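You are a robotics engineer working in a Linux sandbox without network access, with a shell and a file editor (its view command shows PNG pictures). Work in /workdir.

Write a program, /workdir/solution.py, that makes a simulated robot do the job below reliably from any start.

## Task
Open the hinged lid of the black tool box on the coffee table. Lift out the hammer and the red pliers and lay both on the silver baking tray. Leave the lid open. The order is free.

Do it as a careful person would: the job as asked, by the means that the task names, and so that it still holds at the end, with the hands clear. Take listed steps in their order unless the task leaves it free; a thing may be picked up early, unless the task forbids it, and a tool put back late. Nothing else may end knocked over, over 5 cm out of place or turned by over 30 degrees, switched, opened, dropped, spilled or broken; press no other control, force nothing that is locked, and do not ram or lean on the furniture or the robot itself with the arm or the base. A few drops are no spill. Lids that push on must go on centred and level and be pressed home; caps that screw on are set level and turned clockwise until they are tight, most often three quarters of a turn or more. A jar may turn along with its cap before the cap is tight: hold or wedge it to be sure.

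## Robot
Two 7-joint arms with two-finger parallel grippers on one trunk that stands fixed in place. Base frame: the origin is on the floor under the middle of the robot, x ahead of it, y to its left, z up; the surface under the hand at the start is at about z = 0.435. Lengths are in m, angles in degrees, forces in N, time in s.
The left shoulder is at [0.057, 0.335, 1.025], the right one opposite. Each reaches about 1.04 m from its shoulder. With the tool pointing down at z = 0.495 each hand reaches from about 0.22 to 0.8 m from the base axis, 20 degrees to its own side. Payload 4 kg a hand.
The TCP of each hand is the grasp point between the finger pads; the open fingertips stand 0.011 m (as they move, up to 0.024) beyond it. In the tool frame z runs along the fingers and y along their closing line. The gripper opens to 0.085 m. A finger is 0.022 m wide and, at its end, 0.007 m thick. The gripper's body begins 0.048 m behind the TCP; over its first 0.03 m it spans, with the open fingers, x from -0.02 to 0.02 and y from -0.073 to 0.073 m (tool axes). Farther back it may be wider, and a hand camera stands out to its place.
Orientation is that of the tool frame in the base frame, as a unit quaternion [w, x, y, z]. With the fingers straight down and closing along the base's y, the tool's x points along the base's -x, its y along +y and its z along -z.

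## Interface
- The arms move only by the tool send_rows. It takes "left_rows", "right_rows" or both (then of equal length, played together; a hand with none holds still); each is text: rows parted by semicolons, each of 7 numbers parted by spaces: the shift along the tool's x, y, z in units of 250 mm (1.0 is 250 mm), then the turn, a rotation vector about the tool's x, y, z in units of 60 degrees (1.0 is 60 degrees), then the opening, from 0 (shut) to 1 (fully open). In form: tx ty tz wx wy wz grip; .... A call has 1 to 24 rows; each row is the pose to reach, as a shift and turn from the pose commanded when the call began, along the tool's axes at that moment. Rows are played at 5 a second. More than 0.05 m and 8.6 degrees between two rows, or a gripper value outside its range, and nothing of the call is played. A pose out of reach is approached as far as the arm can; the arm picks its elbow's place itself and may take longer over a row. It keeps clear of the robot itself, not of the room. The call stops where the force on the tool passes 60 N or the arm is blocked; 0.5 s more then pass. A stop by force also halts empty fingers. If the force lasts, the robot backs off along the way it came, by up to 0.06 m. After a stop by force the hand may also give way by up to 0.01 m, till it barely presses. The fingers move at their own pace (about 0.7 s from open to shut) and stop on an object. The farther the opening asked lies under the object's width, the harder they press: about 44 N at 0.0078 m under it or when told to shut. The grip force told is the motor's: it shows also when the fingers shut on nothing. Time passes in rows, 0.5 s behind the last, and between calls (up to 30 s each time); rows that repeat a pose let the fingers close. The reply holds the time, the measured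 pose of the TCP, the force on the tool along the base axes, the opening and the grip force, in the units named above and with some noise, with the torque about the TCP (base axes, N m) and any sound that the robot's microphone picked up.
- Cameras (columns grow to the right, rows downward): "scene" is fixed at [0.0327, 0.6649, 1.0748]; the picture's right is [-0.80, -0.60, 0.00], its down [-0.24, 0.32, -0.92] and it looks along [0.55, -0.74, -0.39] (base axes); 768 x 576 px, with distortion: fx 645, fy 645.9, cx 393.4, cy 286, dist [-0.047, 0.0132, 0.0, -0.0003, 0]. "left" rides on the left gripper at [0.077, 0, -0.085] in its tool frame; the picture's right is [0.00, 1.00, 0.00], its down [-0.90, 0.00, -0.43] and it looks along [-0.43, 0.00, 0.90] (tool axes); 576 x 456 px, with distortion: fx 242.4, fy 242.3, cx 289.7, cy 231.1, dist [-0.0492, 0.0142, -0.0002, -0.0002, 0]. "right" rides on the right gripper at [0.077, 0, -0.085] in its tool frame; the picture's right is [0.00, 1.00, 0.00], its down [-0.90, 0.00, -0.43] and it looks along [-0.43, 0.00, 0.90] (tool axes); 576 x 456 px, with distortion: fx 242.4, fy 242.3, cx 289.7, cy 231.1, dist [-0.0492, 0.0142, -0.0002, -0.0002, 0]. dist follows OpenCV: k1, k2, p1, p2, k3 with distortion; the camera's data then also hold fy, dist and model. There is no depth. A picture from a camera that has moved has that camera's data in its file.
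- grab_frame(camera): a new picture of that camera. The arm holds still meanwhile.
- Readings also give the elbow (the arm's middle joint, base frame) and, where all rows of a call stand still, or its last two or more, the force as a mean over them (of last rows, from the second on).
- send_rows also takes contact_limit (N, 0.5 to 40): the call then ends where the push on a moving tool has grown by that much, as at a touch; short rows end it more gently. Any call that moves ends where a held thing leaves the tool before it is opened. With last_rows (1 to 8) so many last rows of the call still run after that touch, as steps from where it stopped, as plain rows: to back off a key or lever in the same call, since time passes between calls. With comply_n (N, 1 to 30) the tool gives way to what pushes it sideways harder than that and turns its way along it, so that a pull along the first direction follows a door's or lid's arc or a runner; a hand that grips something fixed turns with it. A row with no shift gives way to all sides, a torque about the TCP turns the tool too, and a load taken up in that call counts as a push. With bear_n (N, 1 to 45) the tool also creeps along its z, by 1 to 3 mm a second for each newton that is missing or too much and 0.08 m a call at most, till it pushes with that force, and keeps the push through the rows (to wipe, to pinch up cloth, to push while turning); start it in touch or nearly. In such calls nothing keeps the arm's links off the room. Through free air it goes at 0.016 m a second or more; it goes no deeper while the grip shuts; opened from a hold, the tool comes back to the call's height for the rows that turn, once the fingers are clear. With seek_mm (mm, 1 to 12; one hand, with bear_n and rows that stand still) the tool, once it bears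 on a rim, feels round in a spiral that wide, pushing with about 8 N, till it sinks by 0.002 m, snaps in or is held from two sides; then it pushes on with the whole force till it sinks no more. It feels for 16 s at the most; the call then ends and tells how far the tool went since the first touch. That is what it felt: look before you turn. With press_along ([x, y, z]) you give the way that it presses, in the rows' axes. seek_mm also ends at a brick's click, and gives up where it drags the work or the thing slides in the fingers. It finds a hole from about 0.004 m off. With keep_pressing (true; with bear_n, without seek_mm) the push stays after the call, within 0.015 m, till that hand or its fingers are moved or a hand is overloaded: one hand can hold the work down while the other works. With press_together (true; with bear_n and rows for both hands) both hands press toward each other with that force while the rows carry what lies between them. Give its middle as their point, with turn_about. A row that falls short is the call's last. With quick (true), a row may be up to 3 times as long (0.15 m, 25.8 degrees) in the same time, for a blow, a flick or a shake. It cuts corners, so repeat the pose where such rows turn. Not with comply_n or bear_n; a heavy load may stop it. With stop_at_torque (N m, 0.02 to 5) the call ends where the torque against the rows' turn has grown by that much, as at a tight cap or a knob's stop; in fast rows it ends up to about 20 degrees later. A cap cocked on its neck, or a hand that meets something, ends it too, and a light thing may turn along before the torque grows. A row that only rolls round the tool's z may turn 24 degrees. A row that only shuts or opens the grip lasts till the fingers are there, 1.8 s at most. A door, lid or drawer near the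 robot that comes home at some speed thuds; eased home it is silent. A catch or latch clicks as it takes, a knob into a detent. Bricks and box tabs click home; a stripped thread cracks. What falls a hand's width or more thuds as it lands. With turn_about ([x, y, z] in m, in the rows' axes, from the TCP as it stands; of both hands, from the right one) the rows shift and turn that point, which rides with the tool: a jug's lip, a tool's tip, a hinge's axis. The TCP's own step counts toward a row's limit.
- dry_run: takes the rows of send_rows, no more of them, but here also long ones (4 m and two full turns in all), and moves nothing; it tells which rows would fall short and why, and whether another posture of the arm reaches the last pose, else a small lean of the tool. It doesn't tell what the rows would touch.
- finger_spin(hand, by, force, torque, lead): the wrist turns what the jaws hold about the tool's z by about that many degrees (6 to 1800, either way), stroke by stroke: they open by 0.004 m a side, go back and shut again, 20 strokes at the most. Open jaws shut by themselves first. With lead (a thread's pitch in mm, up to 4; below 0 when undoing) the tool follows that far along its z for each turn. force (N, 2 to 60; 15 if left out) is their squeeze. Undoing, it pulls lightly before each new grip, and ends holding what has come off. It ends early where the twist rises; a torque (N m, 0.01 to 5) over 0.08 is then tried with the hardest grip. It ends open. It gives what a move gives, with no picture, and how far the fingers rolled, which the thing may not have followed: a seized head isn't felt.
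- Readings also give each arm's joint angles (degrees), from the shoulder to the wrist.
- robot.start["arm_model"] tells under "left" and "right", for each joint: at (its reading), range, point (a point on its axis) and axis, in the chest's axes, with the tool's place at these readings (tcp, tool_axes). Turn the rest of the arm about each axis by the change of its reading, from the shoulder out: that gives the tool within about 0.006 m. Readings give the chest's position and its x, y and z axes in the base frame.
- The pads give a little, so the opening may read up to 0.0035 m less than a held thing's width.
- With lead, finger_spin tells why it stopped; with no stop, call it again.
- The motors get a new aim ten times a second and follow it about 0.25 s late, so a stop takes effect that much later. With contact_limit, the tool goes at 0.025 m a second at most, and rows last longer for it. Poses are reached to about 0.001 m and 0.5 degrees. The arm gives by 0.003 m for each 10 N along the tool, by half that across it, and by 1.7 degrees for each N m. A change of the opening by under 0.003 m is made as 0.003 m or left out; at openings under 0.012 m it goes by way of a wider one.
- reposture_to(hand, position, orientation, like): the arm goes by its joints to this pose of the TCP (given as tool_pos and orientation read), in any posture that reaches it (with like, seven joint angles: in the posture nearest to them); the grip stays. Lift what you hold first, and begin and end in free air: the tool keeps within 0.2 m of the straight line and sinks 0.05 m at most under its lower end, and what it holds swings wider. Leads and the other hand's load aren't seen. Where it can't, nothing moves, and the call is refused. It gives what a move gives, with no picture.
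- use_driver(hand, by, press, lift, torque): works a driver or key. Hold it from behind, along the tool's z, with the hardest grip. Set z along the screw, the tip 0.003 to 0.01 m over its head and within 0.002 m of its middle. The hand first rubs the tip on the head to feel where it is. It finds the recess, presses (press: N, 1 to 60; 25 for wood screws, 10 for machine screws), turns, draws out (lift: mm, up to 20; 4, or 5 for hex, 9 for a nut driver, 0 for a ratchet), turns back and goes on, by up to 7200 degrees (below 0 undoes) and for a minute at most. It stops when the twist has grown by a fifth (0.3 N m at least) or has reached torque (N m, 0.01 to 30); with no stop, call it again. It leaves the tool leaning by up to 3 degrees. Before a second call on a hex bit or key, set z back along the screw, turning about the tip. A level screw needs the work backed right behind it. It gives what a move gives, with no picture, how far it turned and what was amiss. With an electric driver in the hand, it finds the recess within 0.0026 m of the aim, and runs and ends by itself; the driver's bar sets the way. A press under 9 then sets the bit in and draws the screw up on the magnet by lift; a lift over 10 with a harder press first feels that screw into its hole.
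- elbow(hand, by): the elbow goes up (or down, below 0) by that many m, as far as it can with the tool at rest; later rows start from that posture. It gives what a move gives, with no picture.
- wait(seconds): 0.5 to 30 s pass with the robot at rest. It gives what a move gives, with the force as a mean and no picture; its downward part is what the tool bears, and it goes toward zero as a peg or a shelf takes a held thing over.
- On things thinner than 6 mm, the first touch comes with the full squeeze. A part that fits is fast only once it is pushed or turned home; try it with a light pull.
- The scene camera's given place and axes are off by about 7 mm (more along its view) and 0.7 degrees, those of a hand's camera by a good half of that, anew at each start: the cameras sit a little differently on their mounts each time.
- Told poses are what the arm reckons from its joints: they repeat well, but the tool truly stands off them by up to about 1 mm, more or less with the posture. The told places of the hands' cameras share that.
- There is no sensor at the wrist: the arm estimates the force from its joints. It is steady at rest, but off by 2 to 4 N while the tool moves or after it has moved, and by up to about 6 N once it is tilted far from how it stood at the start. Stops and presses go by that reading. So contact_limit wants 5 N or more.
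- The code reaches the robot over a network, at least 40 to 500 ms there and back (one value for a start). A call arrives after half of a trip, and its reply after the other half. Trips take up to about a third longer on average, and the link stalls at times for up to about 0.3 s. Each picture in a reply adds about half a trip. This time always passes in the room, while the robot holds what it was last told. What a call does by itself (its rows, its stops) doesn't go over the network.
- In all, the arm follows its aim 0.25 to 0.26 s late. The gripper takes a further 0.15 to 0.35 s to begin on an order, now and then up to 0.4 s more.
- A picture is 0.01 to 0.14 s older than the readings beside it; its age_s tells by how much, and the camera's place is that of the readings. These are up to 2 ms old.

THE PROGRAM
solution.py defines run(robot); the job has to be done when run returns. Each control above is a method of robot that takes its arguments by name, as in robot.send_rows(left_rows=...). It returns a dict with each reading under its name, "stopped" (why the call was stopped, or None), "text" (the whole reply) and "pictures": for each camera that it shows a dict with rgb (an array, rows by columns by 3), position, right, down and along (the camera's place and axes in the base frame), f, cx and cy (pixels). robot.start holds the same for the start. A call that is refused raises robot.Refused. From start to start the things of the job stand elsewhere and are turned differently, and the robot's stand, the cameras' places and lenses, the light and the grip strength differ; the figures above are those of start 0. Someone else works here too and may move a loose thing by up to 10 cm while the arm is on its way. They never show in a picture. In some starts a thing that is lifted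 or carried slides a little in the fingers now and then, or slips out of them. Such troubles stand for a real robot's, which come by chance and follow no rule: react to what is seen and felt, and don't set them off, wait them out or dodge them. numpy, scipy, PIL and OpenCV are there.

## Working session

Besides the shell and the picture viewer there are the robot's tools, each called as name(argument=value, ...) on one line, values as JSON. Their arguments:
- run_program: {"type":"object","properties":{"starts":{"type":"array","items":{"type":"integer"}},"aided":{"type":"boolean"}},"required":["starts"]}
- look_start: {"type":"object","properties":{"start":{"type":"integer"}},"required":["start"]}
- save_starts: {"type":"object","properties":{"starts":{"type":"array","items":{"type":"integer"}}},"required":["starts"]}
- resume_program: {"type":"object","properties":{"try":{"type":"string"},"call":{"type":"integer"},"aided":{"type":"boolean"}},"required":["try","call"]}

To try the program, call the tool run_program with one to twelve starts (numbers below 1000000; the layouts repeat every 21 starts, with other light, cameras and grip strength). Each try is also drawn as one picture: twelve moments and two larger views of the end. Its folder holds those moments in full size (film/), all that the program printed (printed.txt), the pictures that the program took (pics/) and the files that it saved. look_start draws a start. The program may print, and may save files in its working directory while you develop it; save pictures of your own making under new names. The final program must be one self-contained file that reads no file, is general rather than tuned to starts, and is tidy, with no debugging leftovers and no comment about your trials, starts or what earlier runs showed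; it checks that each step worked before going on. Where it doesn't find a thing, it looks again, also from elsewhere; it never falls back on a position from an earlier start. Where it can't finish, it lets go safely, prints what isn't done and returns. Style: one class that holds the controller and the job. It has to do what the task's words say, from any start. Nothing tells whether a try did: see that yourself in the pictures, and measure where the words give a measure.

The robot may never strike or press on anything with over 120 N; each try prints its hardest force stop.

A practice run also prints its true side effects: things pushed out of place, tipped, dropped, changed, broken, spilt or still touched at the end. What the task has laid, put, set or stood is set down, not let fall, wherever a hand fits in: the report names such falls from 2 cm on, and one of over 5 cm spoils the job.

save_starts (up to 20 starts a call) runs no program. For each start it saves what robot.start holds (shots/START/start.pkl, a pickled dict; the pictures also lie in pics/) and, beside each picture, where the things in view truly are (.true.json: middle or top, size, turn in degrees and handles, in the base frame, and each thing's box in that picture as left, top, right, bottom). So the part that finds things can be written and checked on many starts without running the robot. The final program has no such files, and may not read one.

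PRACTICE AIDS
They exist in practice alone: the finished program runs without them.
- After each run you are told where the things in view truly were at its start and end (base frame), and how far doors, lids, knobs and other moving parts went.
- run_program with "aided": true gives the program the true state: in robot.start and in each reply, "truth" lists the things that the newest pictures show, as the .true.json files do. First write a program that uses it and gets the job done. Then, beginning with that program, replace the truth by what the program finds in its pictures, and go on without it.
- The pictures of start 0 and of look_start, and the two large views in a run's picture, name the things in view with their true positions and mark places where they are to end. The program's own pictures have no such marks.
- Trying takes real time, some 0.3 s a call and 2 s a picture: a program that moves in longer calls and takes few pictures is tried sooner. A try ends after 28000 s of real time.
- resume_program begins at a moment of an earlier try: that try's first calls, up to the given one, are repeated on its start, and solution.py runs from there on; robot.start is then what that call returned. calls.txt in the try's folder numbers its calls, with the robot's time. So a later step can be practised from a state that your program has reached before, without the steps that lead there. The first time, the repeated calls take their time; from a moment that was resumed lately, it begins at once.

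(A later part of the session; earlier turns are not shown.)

View /workdir/out/m0.jpg

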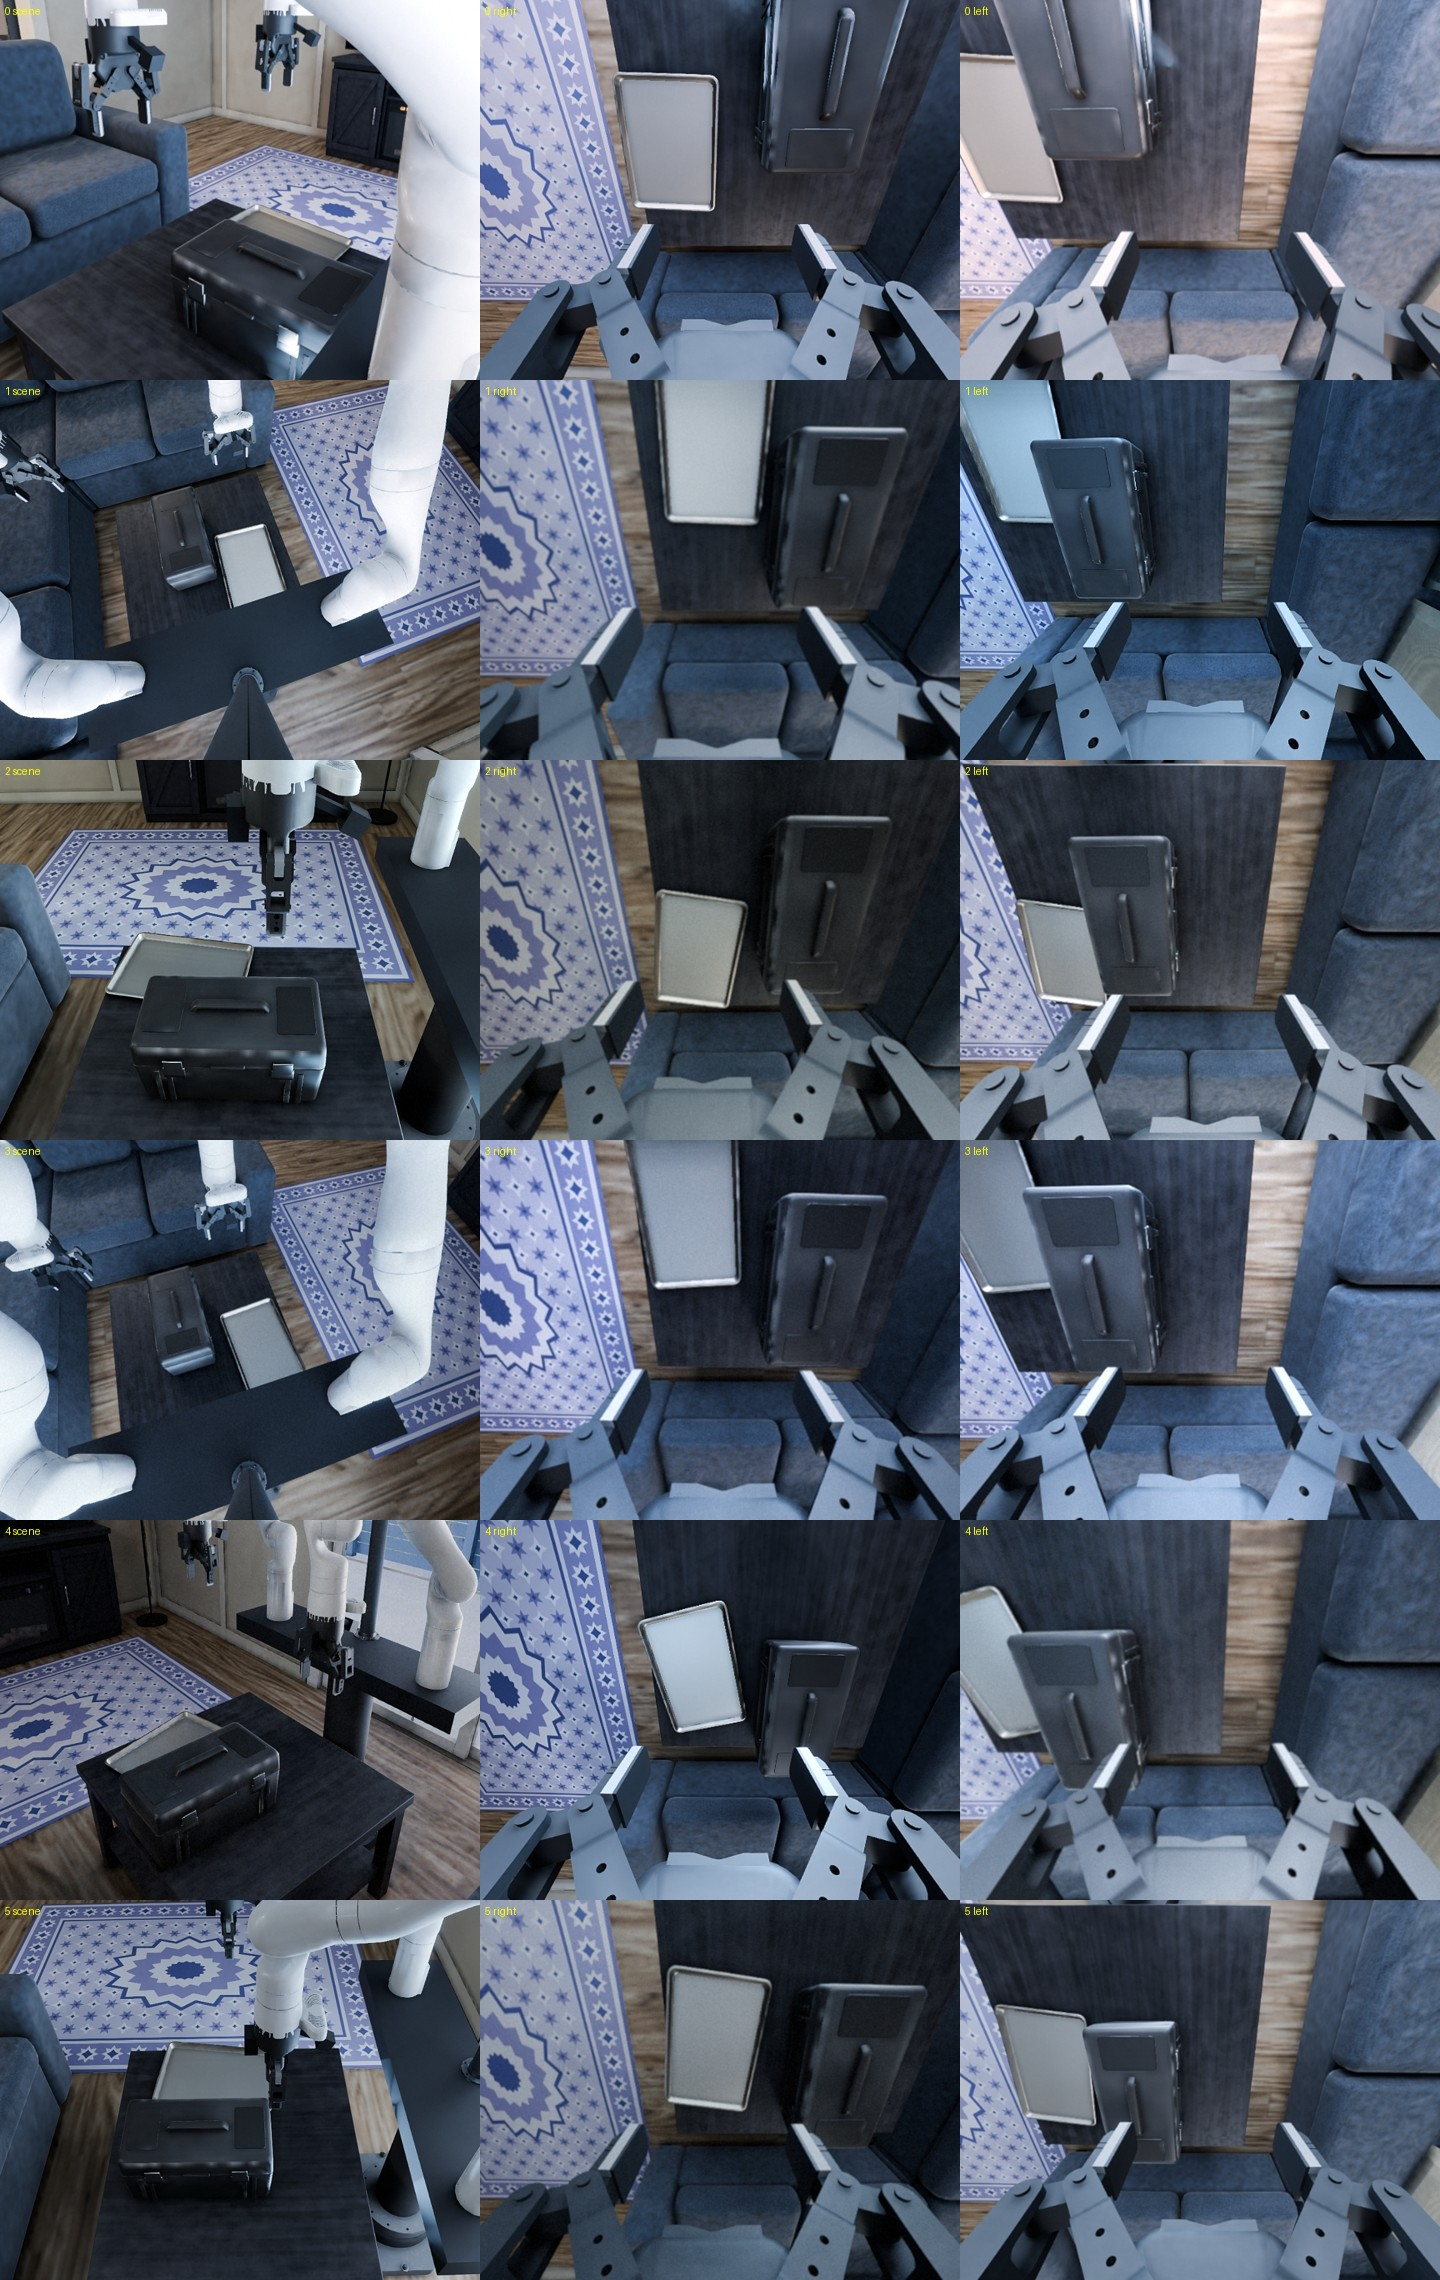

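View /workdir/out/m6.jpg

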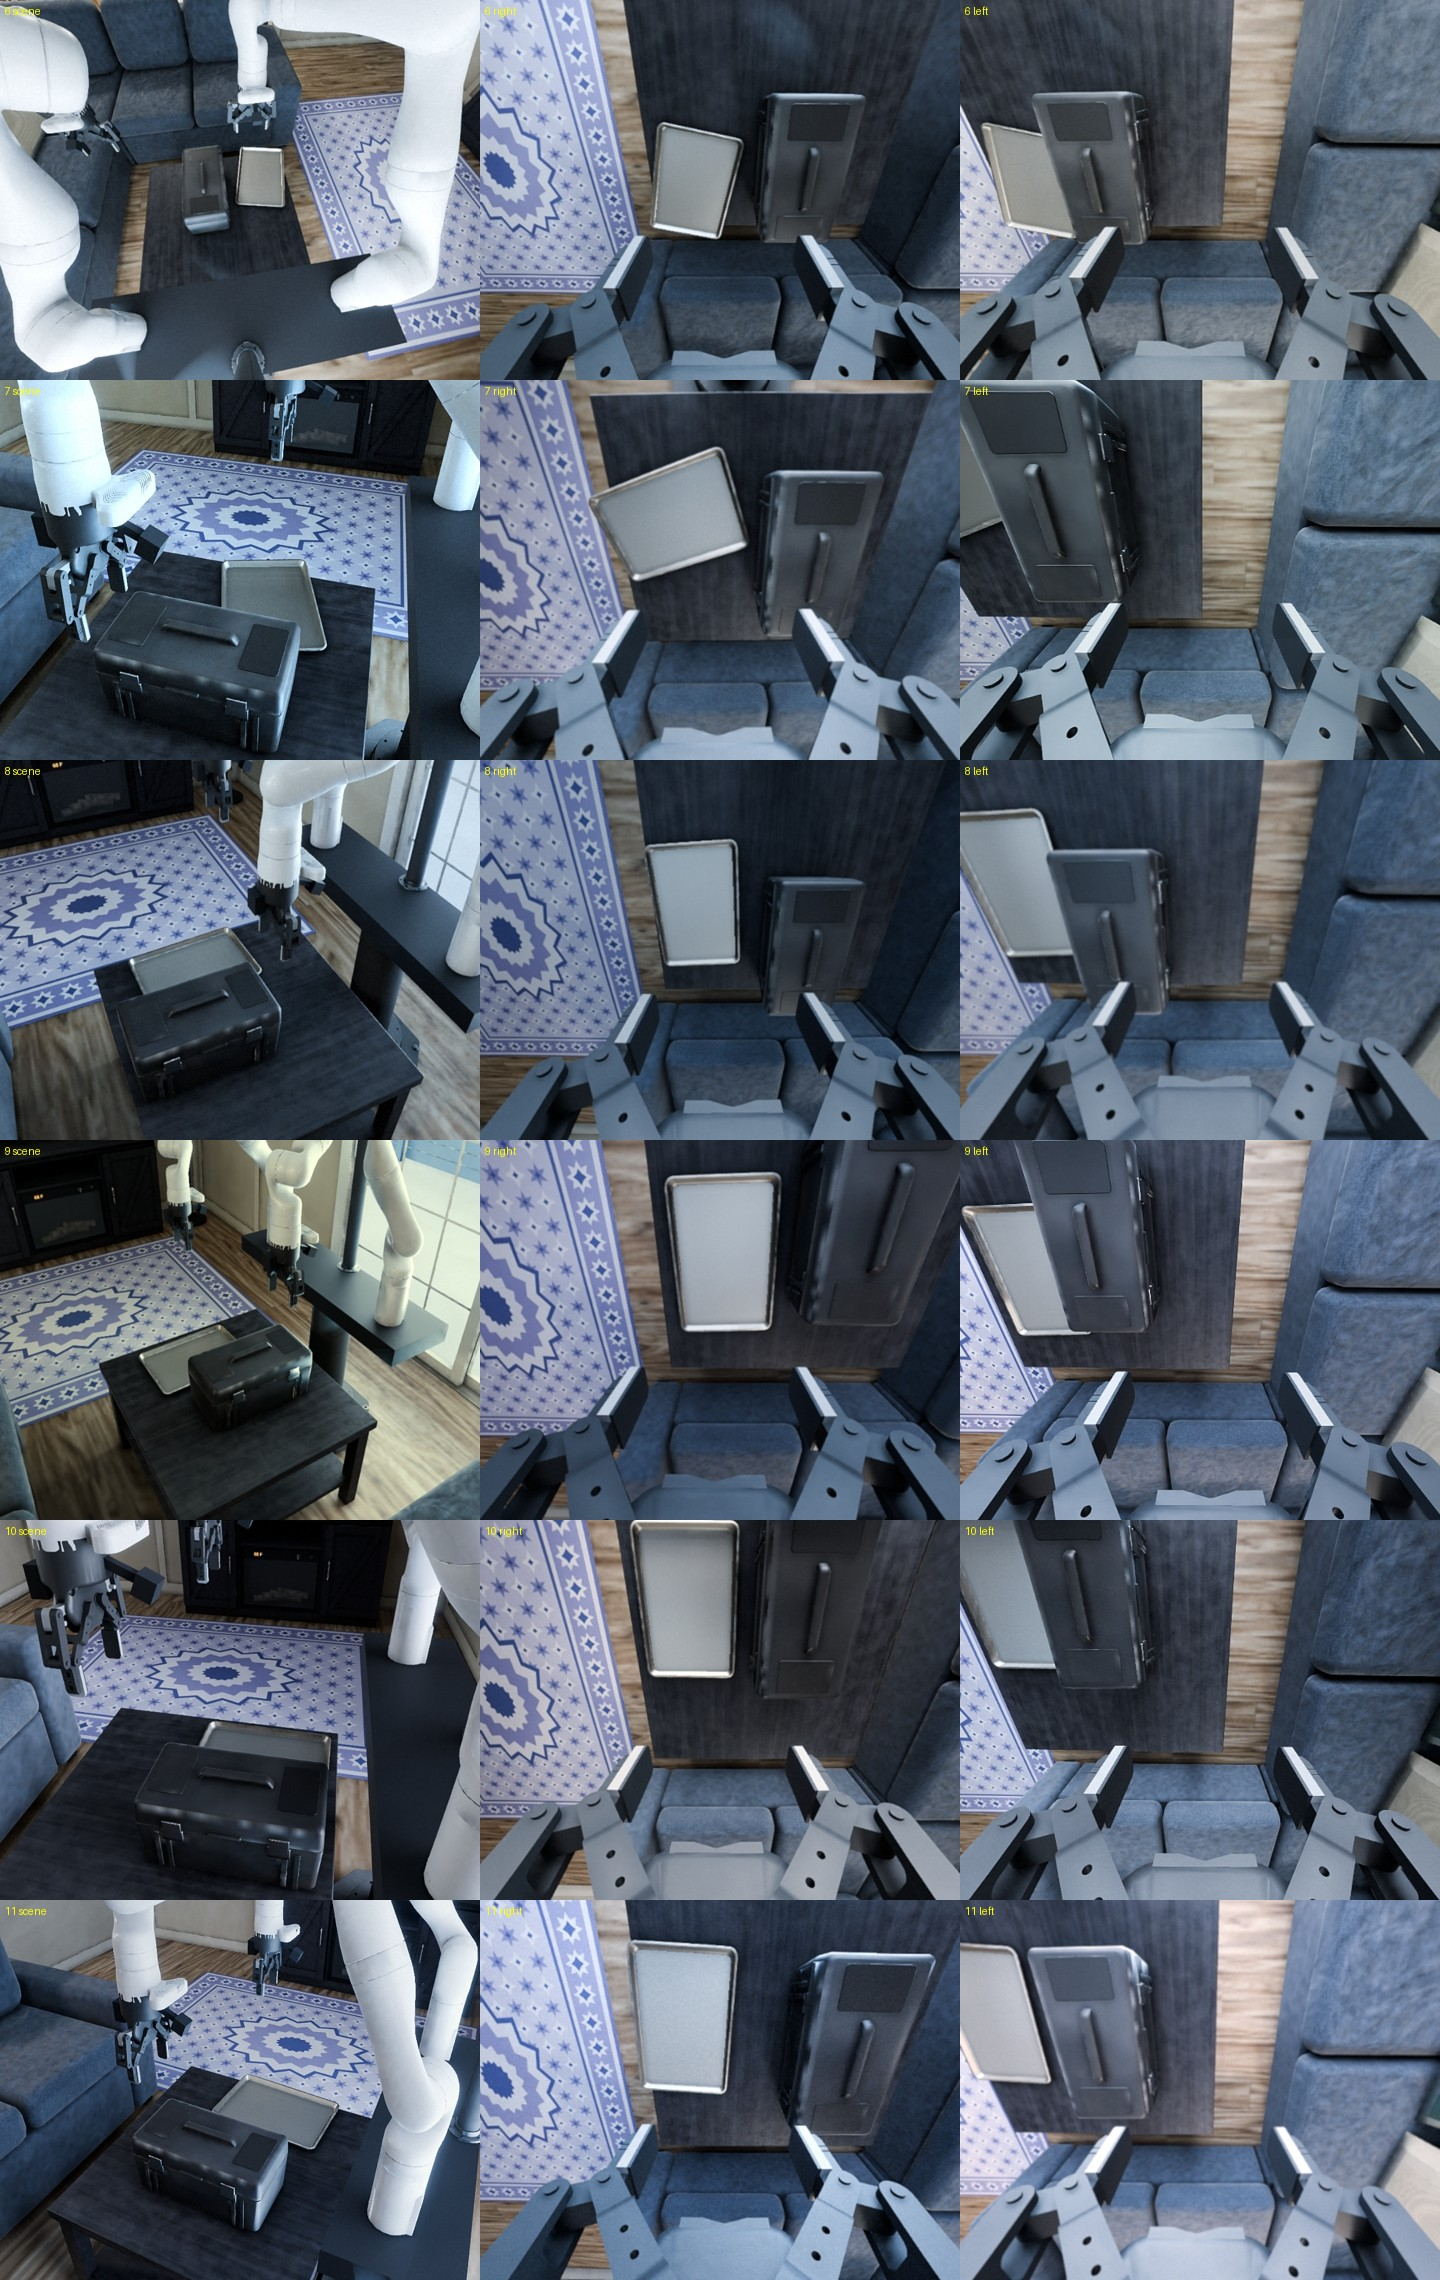

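View /workdir/out/m12.jpg

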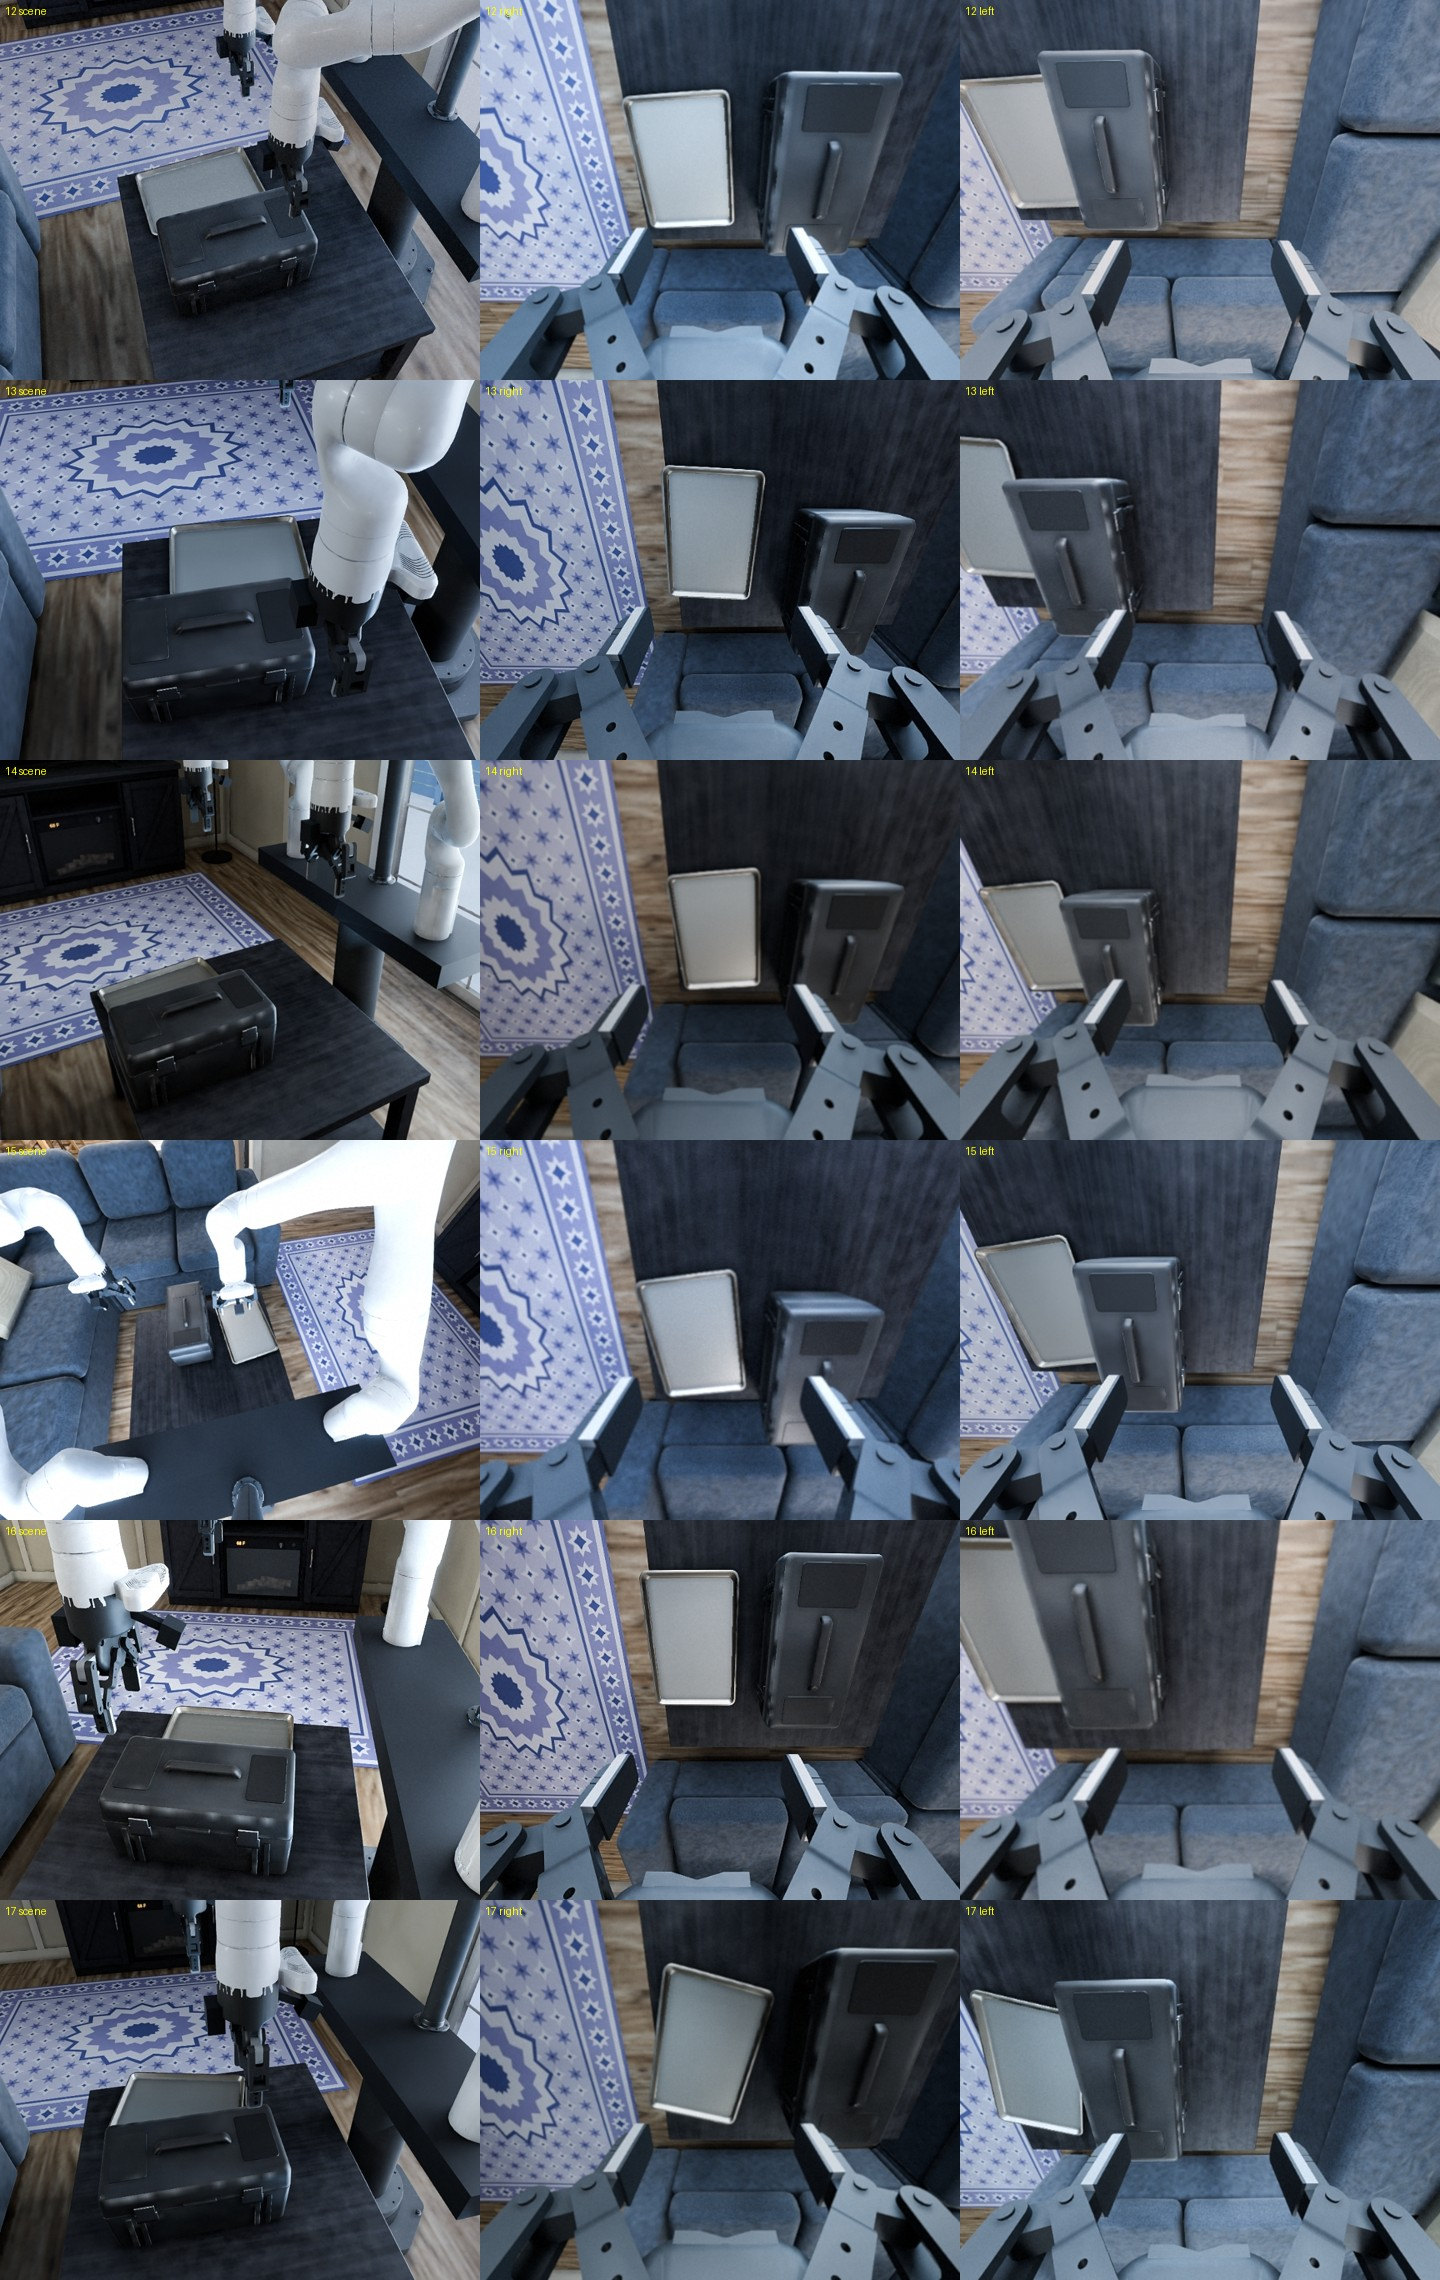

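```bash
cd /workdir; cat > tools/base.py <<'E'
import numpy as np, cv2
from scipy.spatial.transform import Rotation as Rot

DOWN = np.array([[-1., 0, 0], [0, 1, 0], [0, 0, -1]]).T
def turn(axis, deg):
    v = np.zeros(3); v['xyz'.index(axis)] = np.radians(deg)
    return Rot.from_rotvec(v).as_matrix()

class Base:
    def __init__(self, robot):
        self.robot = robot
        self.now = dict(robot.start)
        self.grip = {'left': 1.0, 'right': 1.0}
    def note(self, r):
        self.now.update({k: v for k, v in r.items()})
        return r
    def pose(self, h):
        w, x, y, z = self.now[h + '_orientation']
        return np.array(self.now[h + '_tool_pos'], float), Rot.from_quat([x, y, z, w]).as_matrix()
    def rows(self, h, poses, grips):
        p0, R0 = self.pose(h)
        out = []
        for (p, R), g in zip(poses, grips):
            t = R0.T @ (p - p0) / 0.25
            w = np.degrees(Rot.from_matrix(R0.T @ R).as_rotvec()) / 60
            out.append(' '.join('%.5f' % v for v in (*t, *w, g)))
        return ';'.join(out)
    def path(self, h, ways, step=0.04, ang=7.0):
        p0, R0 = self.pose(h)
        out = []
        for p, R in ways:
            p = np.array(p, float); R = R0 if R is None else R
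            w = Rot.from_matrix(R0.T @ R).as_rotvec()
            n = int(max(1, np.ceil(np.linalg.norm(p - p0) / step), np.ceil(np.degrees(np.linalg.norm(w)) / ang)))
            for i in range(1, n + 1):
                out.append((p0 + (p - p0) * i / n, R0 @ Rot.from_rotvec(w * i / n).as_matrix()))
            p0, R0 = p, R
        return out
    def go(self, h, ways, grip=None, step=0.04, ang=7.0, **kw):
        if grip is not None: self.grip[h] = grip
        poses = self.path(h, ways, step, ang)
        while poses:
            part, poses = poses[:24], poses[24:]
            r = self.note(self.robot.send_rows(**{h + '_rows': self.rows(h, part, [self.grip[h]] * len(part))}, **kw))
            if r['stopped']:
                print('stopped:', r['stopped']); break
        return r
    def move(self, h, p, R=None, **kw):
        return self.go(h, [(p, R)], **kw)
    def dry(self, h, ways):
        poses = [(np.array(p, float), R) for p, R in ways]
        return self.robot.dry_run(**{h + '_rows': self.rows(h, poses, [self.grip[h]] * len(poses))})['text']
    def shot(self, cam):
        return self.note(self.robot.grab_frame(camera=cam))['pictures'][cam]
    def show(self, h, tag=''):
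        n = self.now
        print(tag, 't', n['clock'], n[h + '_tool_pos'], 'F', n[h + '_force'], 'T', n[h+'_ft_torque'], 'gap', n[h + '_finger_gap'], n[h + '_gripper_force'], 'q', n[h + '_joint angles'], 'el', n[h+'_elbow'])
E
cat > tools/e1.py <<'E'
def run(robot):
    b = Base(robot)
    lid = [t for t in robot.start['truth'] if 'lid' in t['name']][0]
    c = np.array(lid['centre']); print(robot.start['truth'])
    h='left'
    r = b.move(h, [c[0], c[1]+0.10, 0.78], DOWN); print(r['text']); print(list(r.keys()), list(r['pictures'].keys()) if r.get('pictures') else None)
    r = robot.grab_frame(camera='left'); print(r['text'], list(r.keys()))
    b.move(h, [c[0], c[1], 0.72], DOWN); b.show(h); b.shot(h)
    b.move(h, [c[0], c[1]+0.2, 0.70], turn('x',-45)@DOWN); b.show(h); b.shot(h)
    b.move(h, [c[0], c[1]+0.19, 0.60], turn('x',-70)@DOWN); b.show(h); b.shot(h); b.shot('scene')
    b.move(h, [c[0], c[1]+0.16, 0.565], turn('x',-85)@DOWN); b.show(h); b.shot(h); b.shot('scene')
    b.move(h, [c[0], c[1]+0.2, 0.70], turn('x',-45)@DOWN); b.show(h)
E
cat tools/base.py tools/e1.py > solution.py
```

```text
(no output)
```

run_program(starts=[2], aided=true)

```text
start 2: the program ran to its end; ended at 12 s after 13 calls; force stops 0; side effects: none; picture: runs/003_start2/film.png
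truly, at the start (base frame, m): tool box lid middle [0.57, 0.065, 0.602], turned to -0.0 degrees (shut 0.0, open 105.0); baking tray middle [0.736, -0.235, 0.444], turned -9.0 degrees
truly, at the end (base frame, m): tool box lid middle [0.57, 0.065, 0.602], turned to -0.0 degrees (shut 0.0, open 105.0); baking tray middle [0.736, -0.235, 0.444], turned -9.0 degrees; tool box middle [0.57, 0.064, 0.496], turned 180.0 degrees
truly, parts that move: tool box lid turns from 0 (shut) to 105 (open) degrees: -0 at the start, -0 to -0 on the way, -0 at the end
[{'name': 'tool box lid', 'centre': [0.57, 0.065, 0.602], 'handles': [[0.57, 0.171, 0.565]], 'moves': 'turns', 'axis': [1.0, 0.0, 0.0], 'pivot': [0.57, -0.042, 0.559], 'now': -0.0, 'shut_open': [0.0, 105.0]}, {'name': 'baking tray', 'centre': [0.736, -0.235, 0.444], 'size': [0.39, 0.27, 0.018], 'yaw': -9.0, 'tilt': 0, 'foot_top_z': [0.435, 0.453]}]
clock: 1.8
left_tool_pos: [0.5709, 0.1653, 0.78]
left_orientation: [-0.001, 0.0, 1.0, 0.001]
left_force: [0.2, 0.2, -0.3]
left_ft_torque: [-0.03, 0.17, -0.03]
left_finger_gap: 0.0851
left_gripper_force: 0.1
left_joint angles: [-5.7, 56.7, -44.1, 85.1, 44.2, 56.7, 129.5]
left_elbow: [0.4073, 0.372, 1.2589]
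right_tool_pos: [0.5186, -0.1619, 0.9454]
right_orientation: [0.0, 0.001, 1.0, -0.001]
right_force: [1.0, 0.1, -0.1]
right_ft_torque: [0.0, 0.09, 0.03]
right_finger_gap: 0.0851
right_gripper_force: 0.0
right_joint angles: [-4.7, 35.6, -41.3, 85.5, 24.5, 68.2, 139.4]
right_elbow: [0.3, -0.3571, 1.369]
left joints allow a turn about the tool's z of: [60.0, -360.0]
chest position: [-0.0001, 0.0001, 1.0248]
chest axes: [[1.0, 0.0, 0.0], [0.0, 1.0, 0.0], [0.0, 0.0, 1.0]]
['stopped', 'text', 'clock', 'left_tool_pos', 'left_orientation', 'left_force', 'left_ft_torque', 'left_finger_gap', 'left_gripper_force', 'left_joint angles', 'left_elbow', 'right_tool_pos', 'right_orientation', 'right_force', 'right_ft_torque', 'right_finger_gap', 'right_gripper_force', 'right_joint angles', 'right_elbow', "left joints allow a turn about the tool's z of", 'chest position', 'chest axes', 'truth', 'pictures'] None
taken ['stopped', 'text', 'taken', 'truth', 'pictures']
 t 3.9 [0.5699, 0.0659, 0.7208] F [-1.1, -0.4, -0.7] T [-0.03, -0.13, 0.03] gap 0.0851 0.0 q [7.3, 64.8, -40.4, 77.1, 45.9, 54.8, 121.9] el [0.4371, 0.2892, 1.2081]
 t 6.9 [0.5696, 0.2639, 0.6987] F [-1.3, -0.7, -0.8] T [0.01, -0.14, 0.25] gap 0.0851 0.0 q [-49.7, 92.6, -71.3, 84.5, 43.5, 51.9, 168.9] el [0.3251, 0.6571, 1.0119]
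 t 8.4 [0.5686, 0.2566, 0.6286] F [-1.9, 1.4, 0.5] T [-0.06, -0.13, 0.27] gap 0.0851 0.2 q [-51.7, 126.0, -102.0, 69.4, 65.4, 75.4, 175.2] el [0.2629, 0.608, 0.7821]
 t 10.3 [0.5686, 0.2564, 0.6284] F [-1.5, 0.0, -0.1] T [-0.08, -0.09, 0.34] gap 0.0851 0.1 q [-51.7, 126.0, -101.8, 69.3, 65.2, 75.3, 175.4] el [0.2629, 0.608, 0.7821]
 t 11.9 [0.57, 0.2656, 0.7007] F [-0.9, -0.9, -1.1] T [0.09, -0.07, 0.07] gap 0.0851 0.0 q [-51.1, 108.3, -94.7, 84.5, 69.3, 69.8, 153.9] el [0.302, 0.6501, 0.8989]
```

```bash
cd /workdir; ls runs/003_start2 runs/003_start2/*/; cat runs/003_start2/calls.txt | cut -c1-200; cat > tools/mont.py <<'E'
import sys
from PIL import Image, ImageDraw
out=sys.argv[1]; cols=int(sys.argv[2]); w=int(sys.argv[3]); fs=sys.argv[4:]
h=int(w*0.79)
W=Image.new('RGB',(cols*w,((len(fs)+cols-1)//cols)*h))
for i,f in enumerate(fs):
    im=Image.open(f).convert('RGB'); s=min(w/im.width,h/im.height); im=im.resize((int(im.width*s),int(im.height*s)),Image.LANCZOS)
    ImageDraw.Draw(im).text((4,4),'/'.join(f.split('/')[-3:]),fill=(255,255,0))
    W.paste(im,((i%cols)*w,(i//cols)*h))
W.save(out,quality=92)
E
python3 tools/mont.py out/a.jpg 3 576 $(ls runs/003_start2/pics/*.png | grep -v 000_)
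```

```text
runs/003_start2:
calls.txt
film
film.png
pics
printed.txt
solution.py

runs/003_start2/film/:
00_0s.png
01_0s.png
02_7s.png
03_7s.png
04_7s.png
05_9s.png
06_9s.png
07_11s.png
08_11s.png
09_11s.png
10_12s.png
11_12s.png

runs/003_start2/pics/:
000_left.json
000_left.png
000_right.json
000_right.png
000_scene.json
000_scene.png
002_left.json
002_left.png
004_left.json
004_left.png
007_left.json
007_left.png
009_left.json
009_left.png
010_scene.json
010_scene.png
012_left.json
012_left.png
013_scene.json
013_scene.png
1 1.8 s send_rows
2 1.9 s grab_frame
3 3.9 s send_rows
4 4.1 s grab_frame
5 6.9 s send_rows
6 7.0 s grab_frame
7 8.4 s send_rows
8 8.5 s grab_frame
9 8.7 s grab_frame
10 10.3 s send_rows
11 10.4 s grab_frame
12 10.6 s grab_frame
13 11.9 s send_rows
```

View /workdir/out/a.jpg

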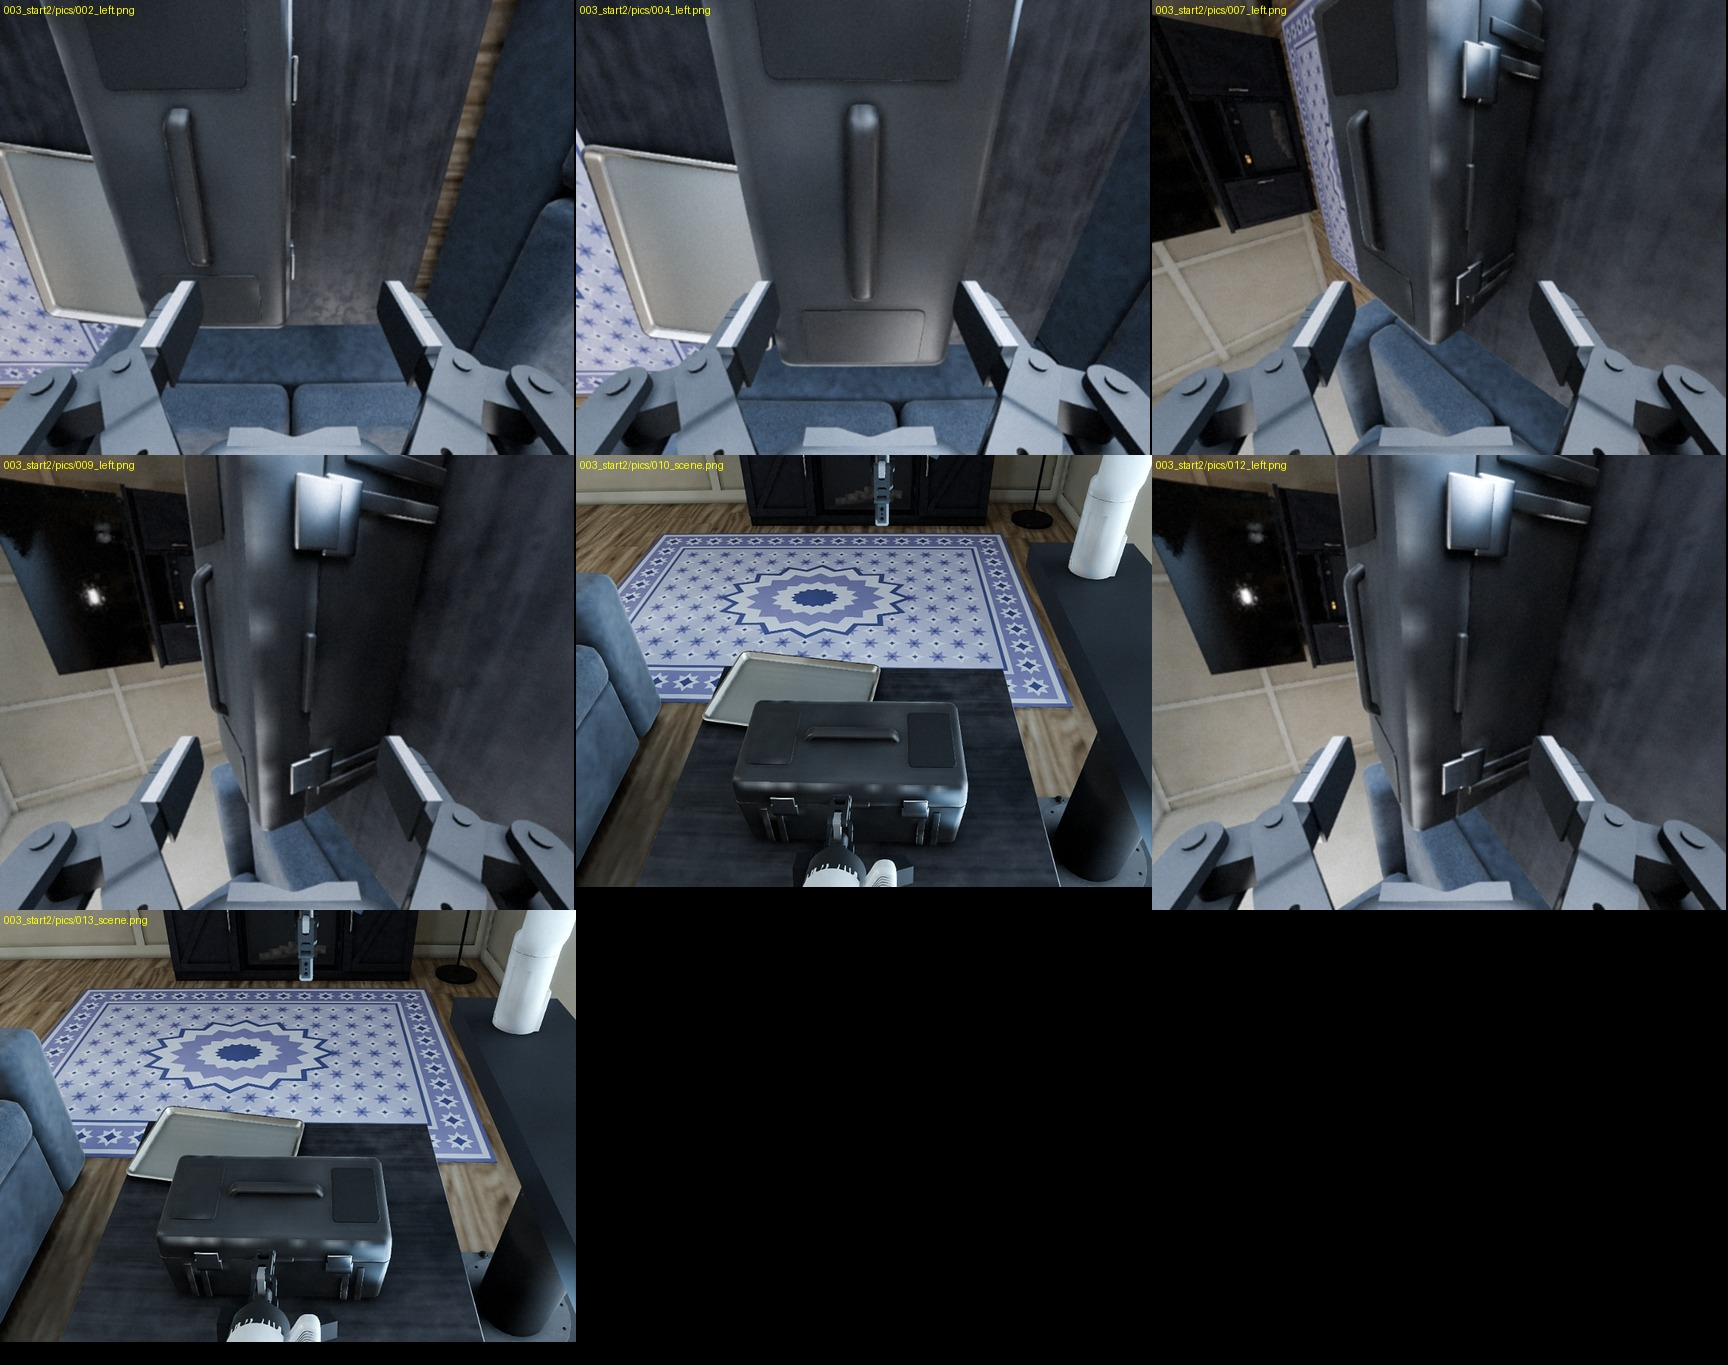

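```bash
cd /workdir; cat > tools/e2.py <<'E'
def run(robot):
    b = Base(robot)
    lid = [t for t in robot.start['truth'] if 'lid' in t['name']][0]
    c = np.array(lid['centre']); piv=np.array(lid['pivot'])
    h='left'
    b.move(h, [c[0], c[1], 0.72], DOWN, grip=0); b.shot(h); print(b.now['truth'])
    for dx,dy in [(0,0),(0,0.05),(0,-0.05)]:
        b.move(h, [c[0]+dx, c[1]+dy, 0.68], DOWN)
        r=b.move(h, [c[0]+dx, c[1]+dy, 0.58], DOWN, step=0.005, contact_limit=6); b.show(h, 'touch'); 
        b.note(robot.wait(seconds=0.5)); b.show(h)
        b.move(h, [c[0]+dx, c[1]+dy, 0.68], DOWN); b.show(h)
    b.move(h, [c[0], c[1], 0.68], DOWN, grip=0.6); b.show(h)
    r=b.move(h, [c[0], c[1], 0.58], DOWN, step=0.005, contact_limit=6); b.show(h, 'touch open')
    p,R=b.pose(h)
    b.move(h, p+[0,0,0.007], DOWN); b.show(h); b.shot(h)
    p,R=b.pose(h)
    b.move(h, p, DOWN, grip=0); b.show(h,'shut'); b.shot(h)
    p0,R0=b.pose(h)
    for a in [2,4,6,10,15,20,30]:
        T=turn('x',a)
        b.move(h, piv+T@(p0-piv), T@R0, step=0.01, ang=2); b.show(h,'a=%d'%a); b.shot('scene'); print([t for t in b.now['truth'] if 'lid' in t['name']][0]['now'])
    print(b.now['truth'])
E
cat tools/base.py tools/e2.py > solution.py
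```

```text
(no output)
```

run_program(starts=[2], aided=true)

```text
start 2: the program ran to its end; ended at 39 s after 34 calls; force stops 0; side effects: tool box lid is still touched; picture: runs/004_start2/film.png
truly, at the start (base frame, m): tool box lid middle [0.57, 0.065, 0.602], turned to -0.0 degrees (shut 0.0, open 105.0); baking tray middle [0.736, -0.235, 0.444], turned -9.0 degrees
truly, at the end (base frame, m): tool box lid middle [0.571, 0.048, 0.632], turned to 17.1 degrees (shut 0.0, open 105.0); hammer middle [0.571, 0.039, 0.455], turned -180.0 degrees; baking tray middle [0.736, -0.235, 0.444], turned -9.0 degrees; tool box middle [0.571, 0.064, 0.496], turned -180.0 degrees
truly, parts that move: tool box lid turns from 0 (shut) to 105 (open) degrees: -0 at the start, -0 to 17.2 on the way, 17.1 at the end
orce on the tool changed by as much as was asked; the commanded pose now lies on the row's line, as far along as the tool got
touch open t 24.0 [0.5707, 0.0645, 0.6352] F [-0.8, 0.0, 1.5] T [0.18, 0.07, 0.07] gap 0.0512 0.1 q [10.0, 72.5, -35.1, 75.6, 48.7, 47.2, 120.4] el [0.4548, 0.2672, 1.1551]
 t 24.9 [0.5701, 0.0646, 0.6418] F [0.9, 0.0, -0.5] T [0.1, 0.21, 0.04] gap 0.0512 0.0 q [9.4, 71.7, -35.6, 76.3, 48.5, 47.0, 120.5] el [0.4539, 0.2708, 1.16]
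shut t 26.5 [0.5701, 0.0641, 0.6417] F [-0.3, -0.1, 1.3] T [-0.31, -0.04, -0.06] gap 0.0216 26.7 q [9.7, 72.1, -35.8, 75.2, 48.0, 48.3, 121.1] el [0.4551, 0.269, 1.158]
a=2 t 27.7 [0.5702, 0.0635, 0.6423] F [1.3, 3.1, -8.7] T [-0.37, -0.02, 0.03] gap 0.0221 26.8 q [11.0, 72.2, -35.2, 74.1, 47.9, 50.1, 120.7] el [0.4531, 0.2599, 1.1572]
0.1
a=4 t 28.9 [0.5675, 0.0576, 0.6425] F [-0.7, 1.1, -20.0] T [-0.15, 0.16, -0.08] gap 0.0221 27.0 q [13.6, 72.4, -34.2, 72.4, 47.9, 52.5, 119.4] el [0.45, 0.2419, 1.1561]
0.2
a=6 t 30.1 [0.5715, 0.0515, 0.6594] F [-0.6, -2.5, -10.1] T [0.3, 0.13, 0.31] gap 0.0221 26.8 q [15.6, 71.8, -34.1, 69.3, 46.8, 57.1, 119.6] el [0.4451, 0.229, 1.1599]
9.1
a=10 t 31.4 [0.5716, 0.0494, 0.6609] F [-1.3, -2.9, -5.2] T [-0.1, 0.15, 0.43] gap 0.0221 26.4 q [17.9, 72.3, -33.1, 66.9, 46.8, 60.3, 119.2] el [0.442, 0.2131, 1.156]
9.9
a=15 t 32.9 [0.5715, 0.0409, 0.6679] F [3.4, 0.7, -4.1] T [0.18, 0.32, 0.27] gap 0.0221 26.6 q [23.0, 74.1, -31.3, 60.0, 46.3, 68.2, 119.3] el [0.4341, 0.178, 1.1441]
14.3
a=20 t 37.4 [0.5711, 0.0341, 0.672] F [4.1, 2.3, -1.0] T [0.2, -0.01, 0.32] gap 0.0221 26.9 q [54.6, 76.7, 44.3, 57.9, -30.6, 67.6, 158.9] el [0.3039, -0.0008, 1.1169]
17.2
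a=30 t 38.4 [0.571, 0.0341, 0.672] F [4.3, 2.3, -0.7] T [0.19, 0.17, 0.34] gap 0.0221 26.8 q [54.6, 76.7, 44.3, 58.0, -30.6, 67.5, 158.9] el [0.3039, -0.0008, 1.1169]
17.1
[{'name': 'tool box lid', 'centre': [0.571, 0.048, 0.632], 'handles': [[0.57, 0.16, 0.628]], 'moves': 'turns', 'axis': [1.0, 0.0, 0.0], 'pivot': [0.571, -0.042, 0.559], 'now': 17.1, 'shut_open': [0.0, 105.0]}, {'name': 'hammer', 'centre': [0.571, 0.039, 0.455], 'size': [0.31, 0.106, 0.031], 'yaw': -180.0, 'tilt': 0, 'foot_top_z': [0.439, 0.47], 'handles': [[0.641, 0.039, 0.452]]}, {'name': 'baking tray', 'centre': [0.736, -0.235, 0.444], 'size': [0.39, 0.27, 0.018], 'yaw': -9.0, 'tilt': 0, 'foot_top_z': [0.435, 0.453]}, {'name': 'tool box', 'centre': [0.571, 0.064, 0.496], 'size': [0.4, 0.208, 0.123], 'yaw': -180.0, 'tilt': 0, 'foot_top_z': [0.435, 0.558]}]
```

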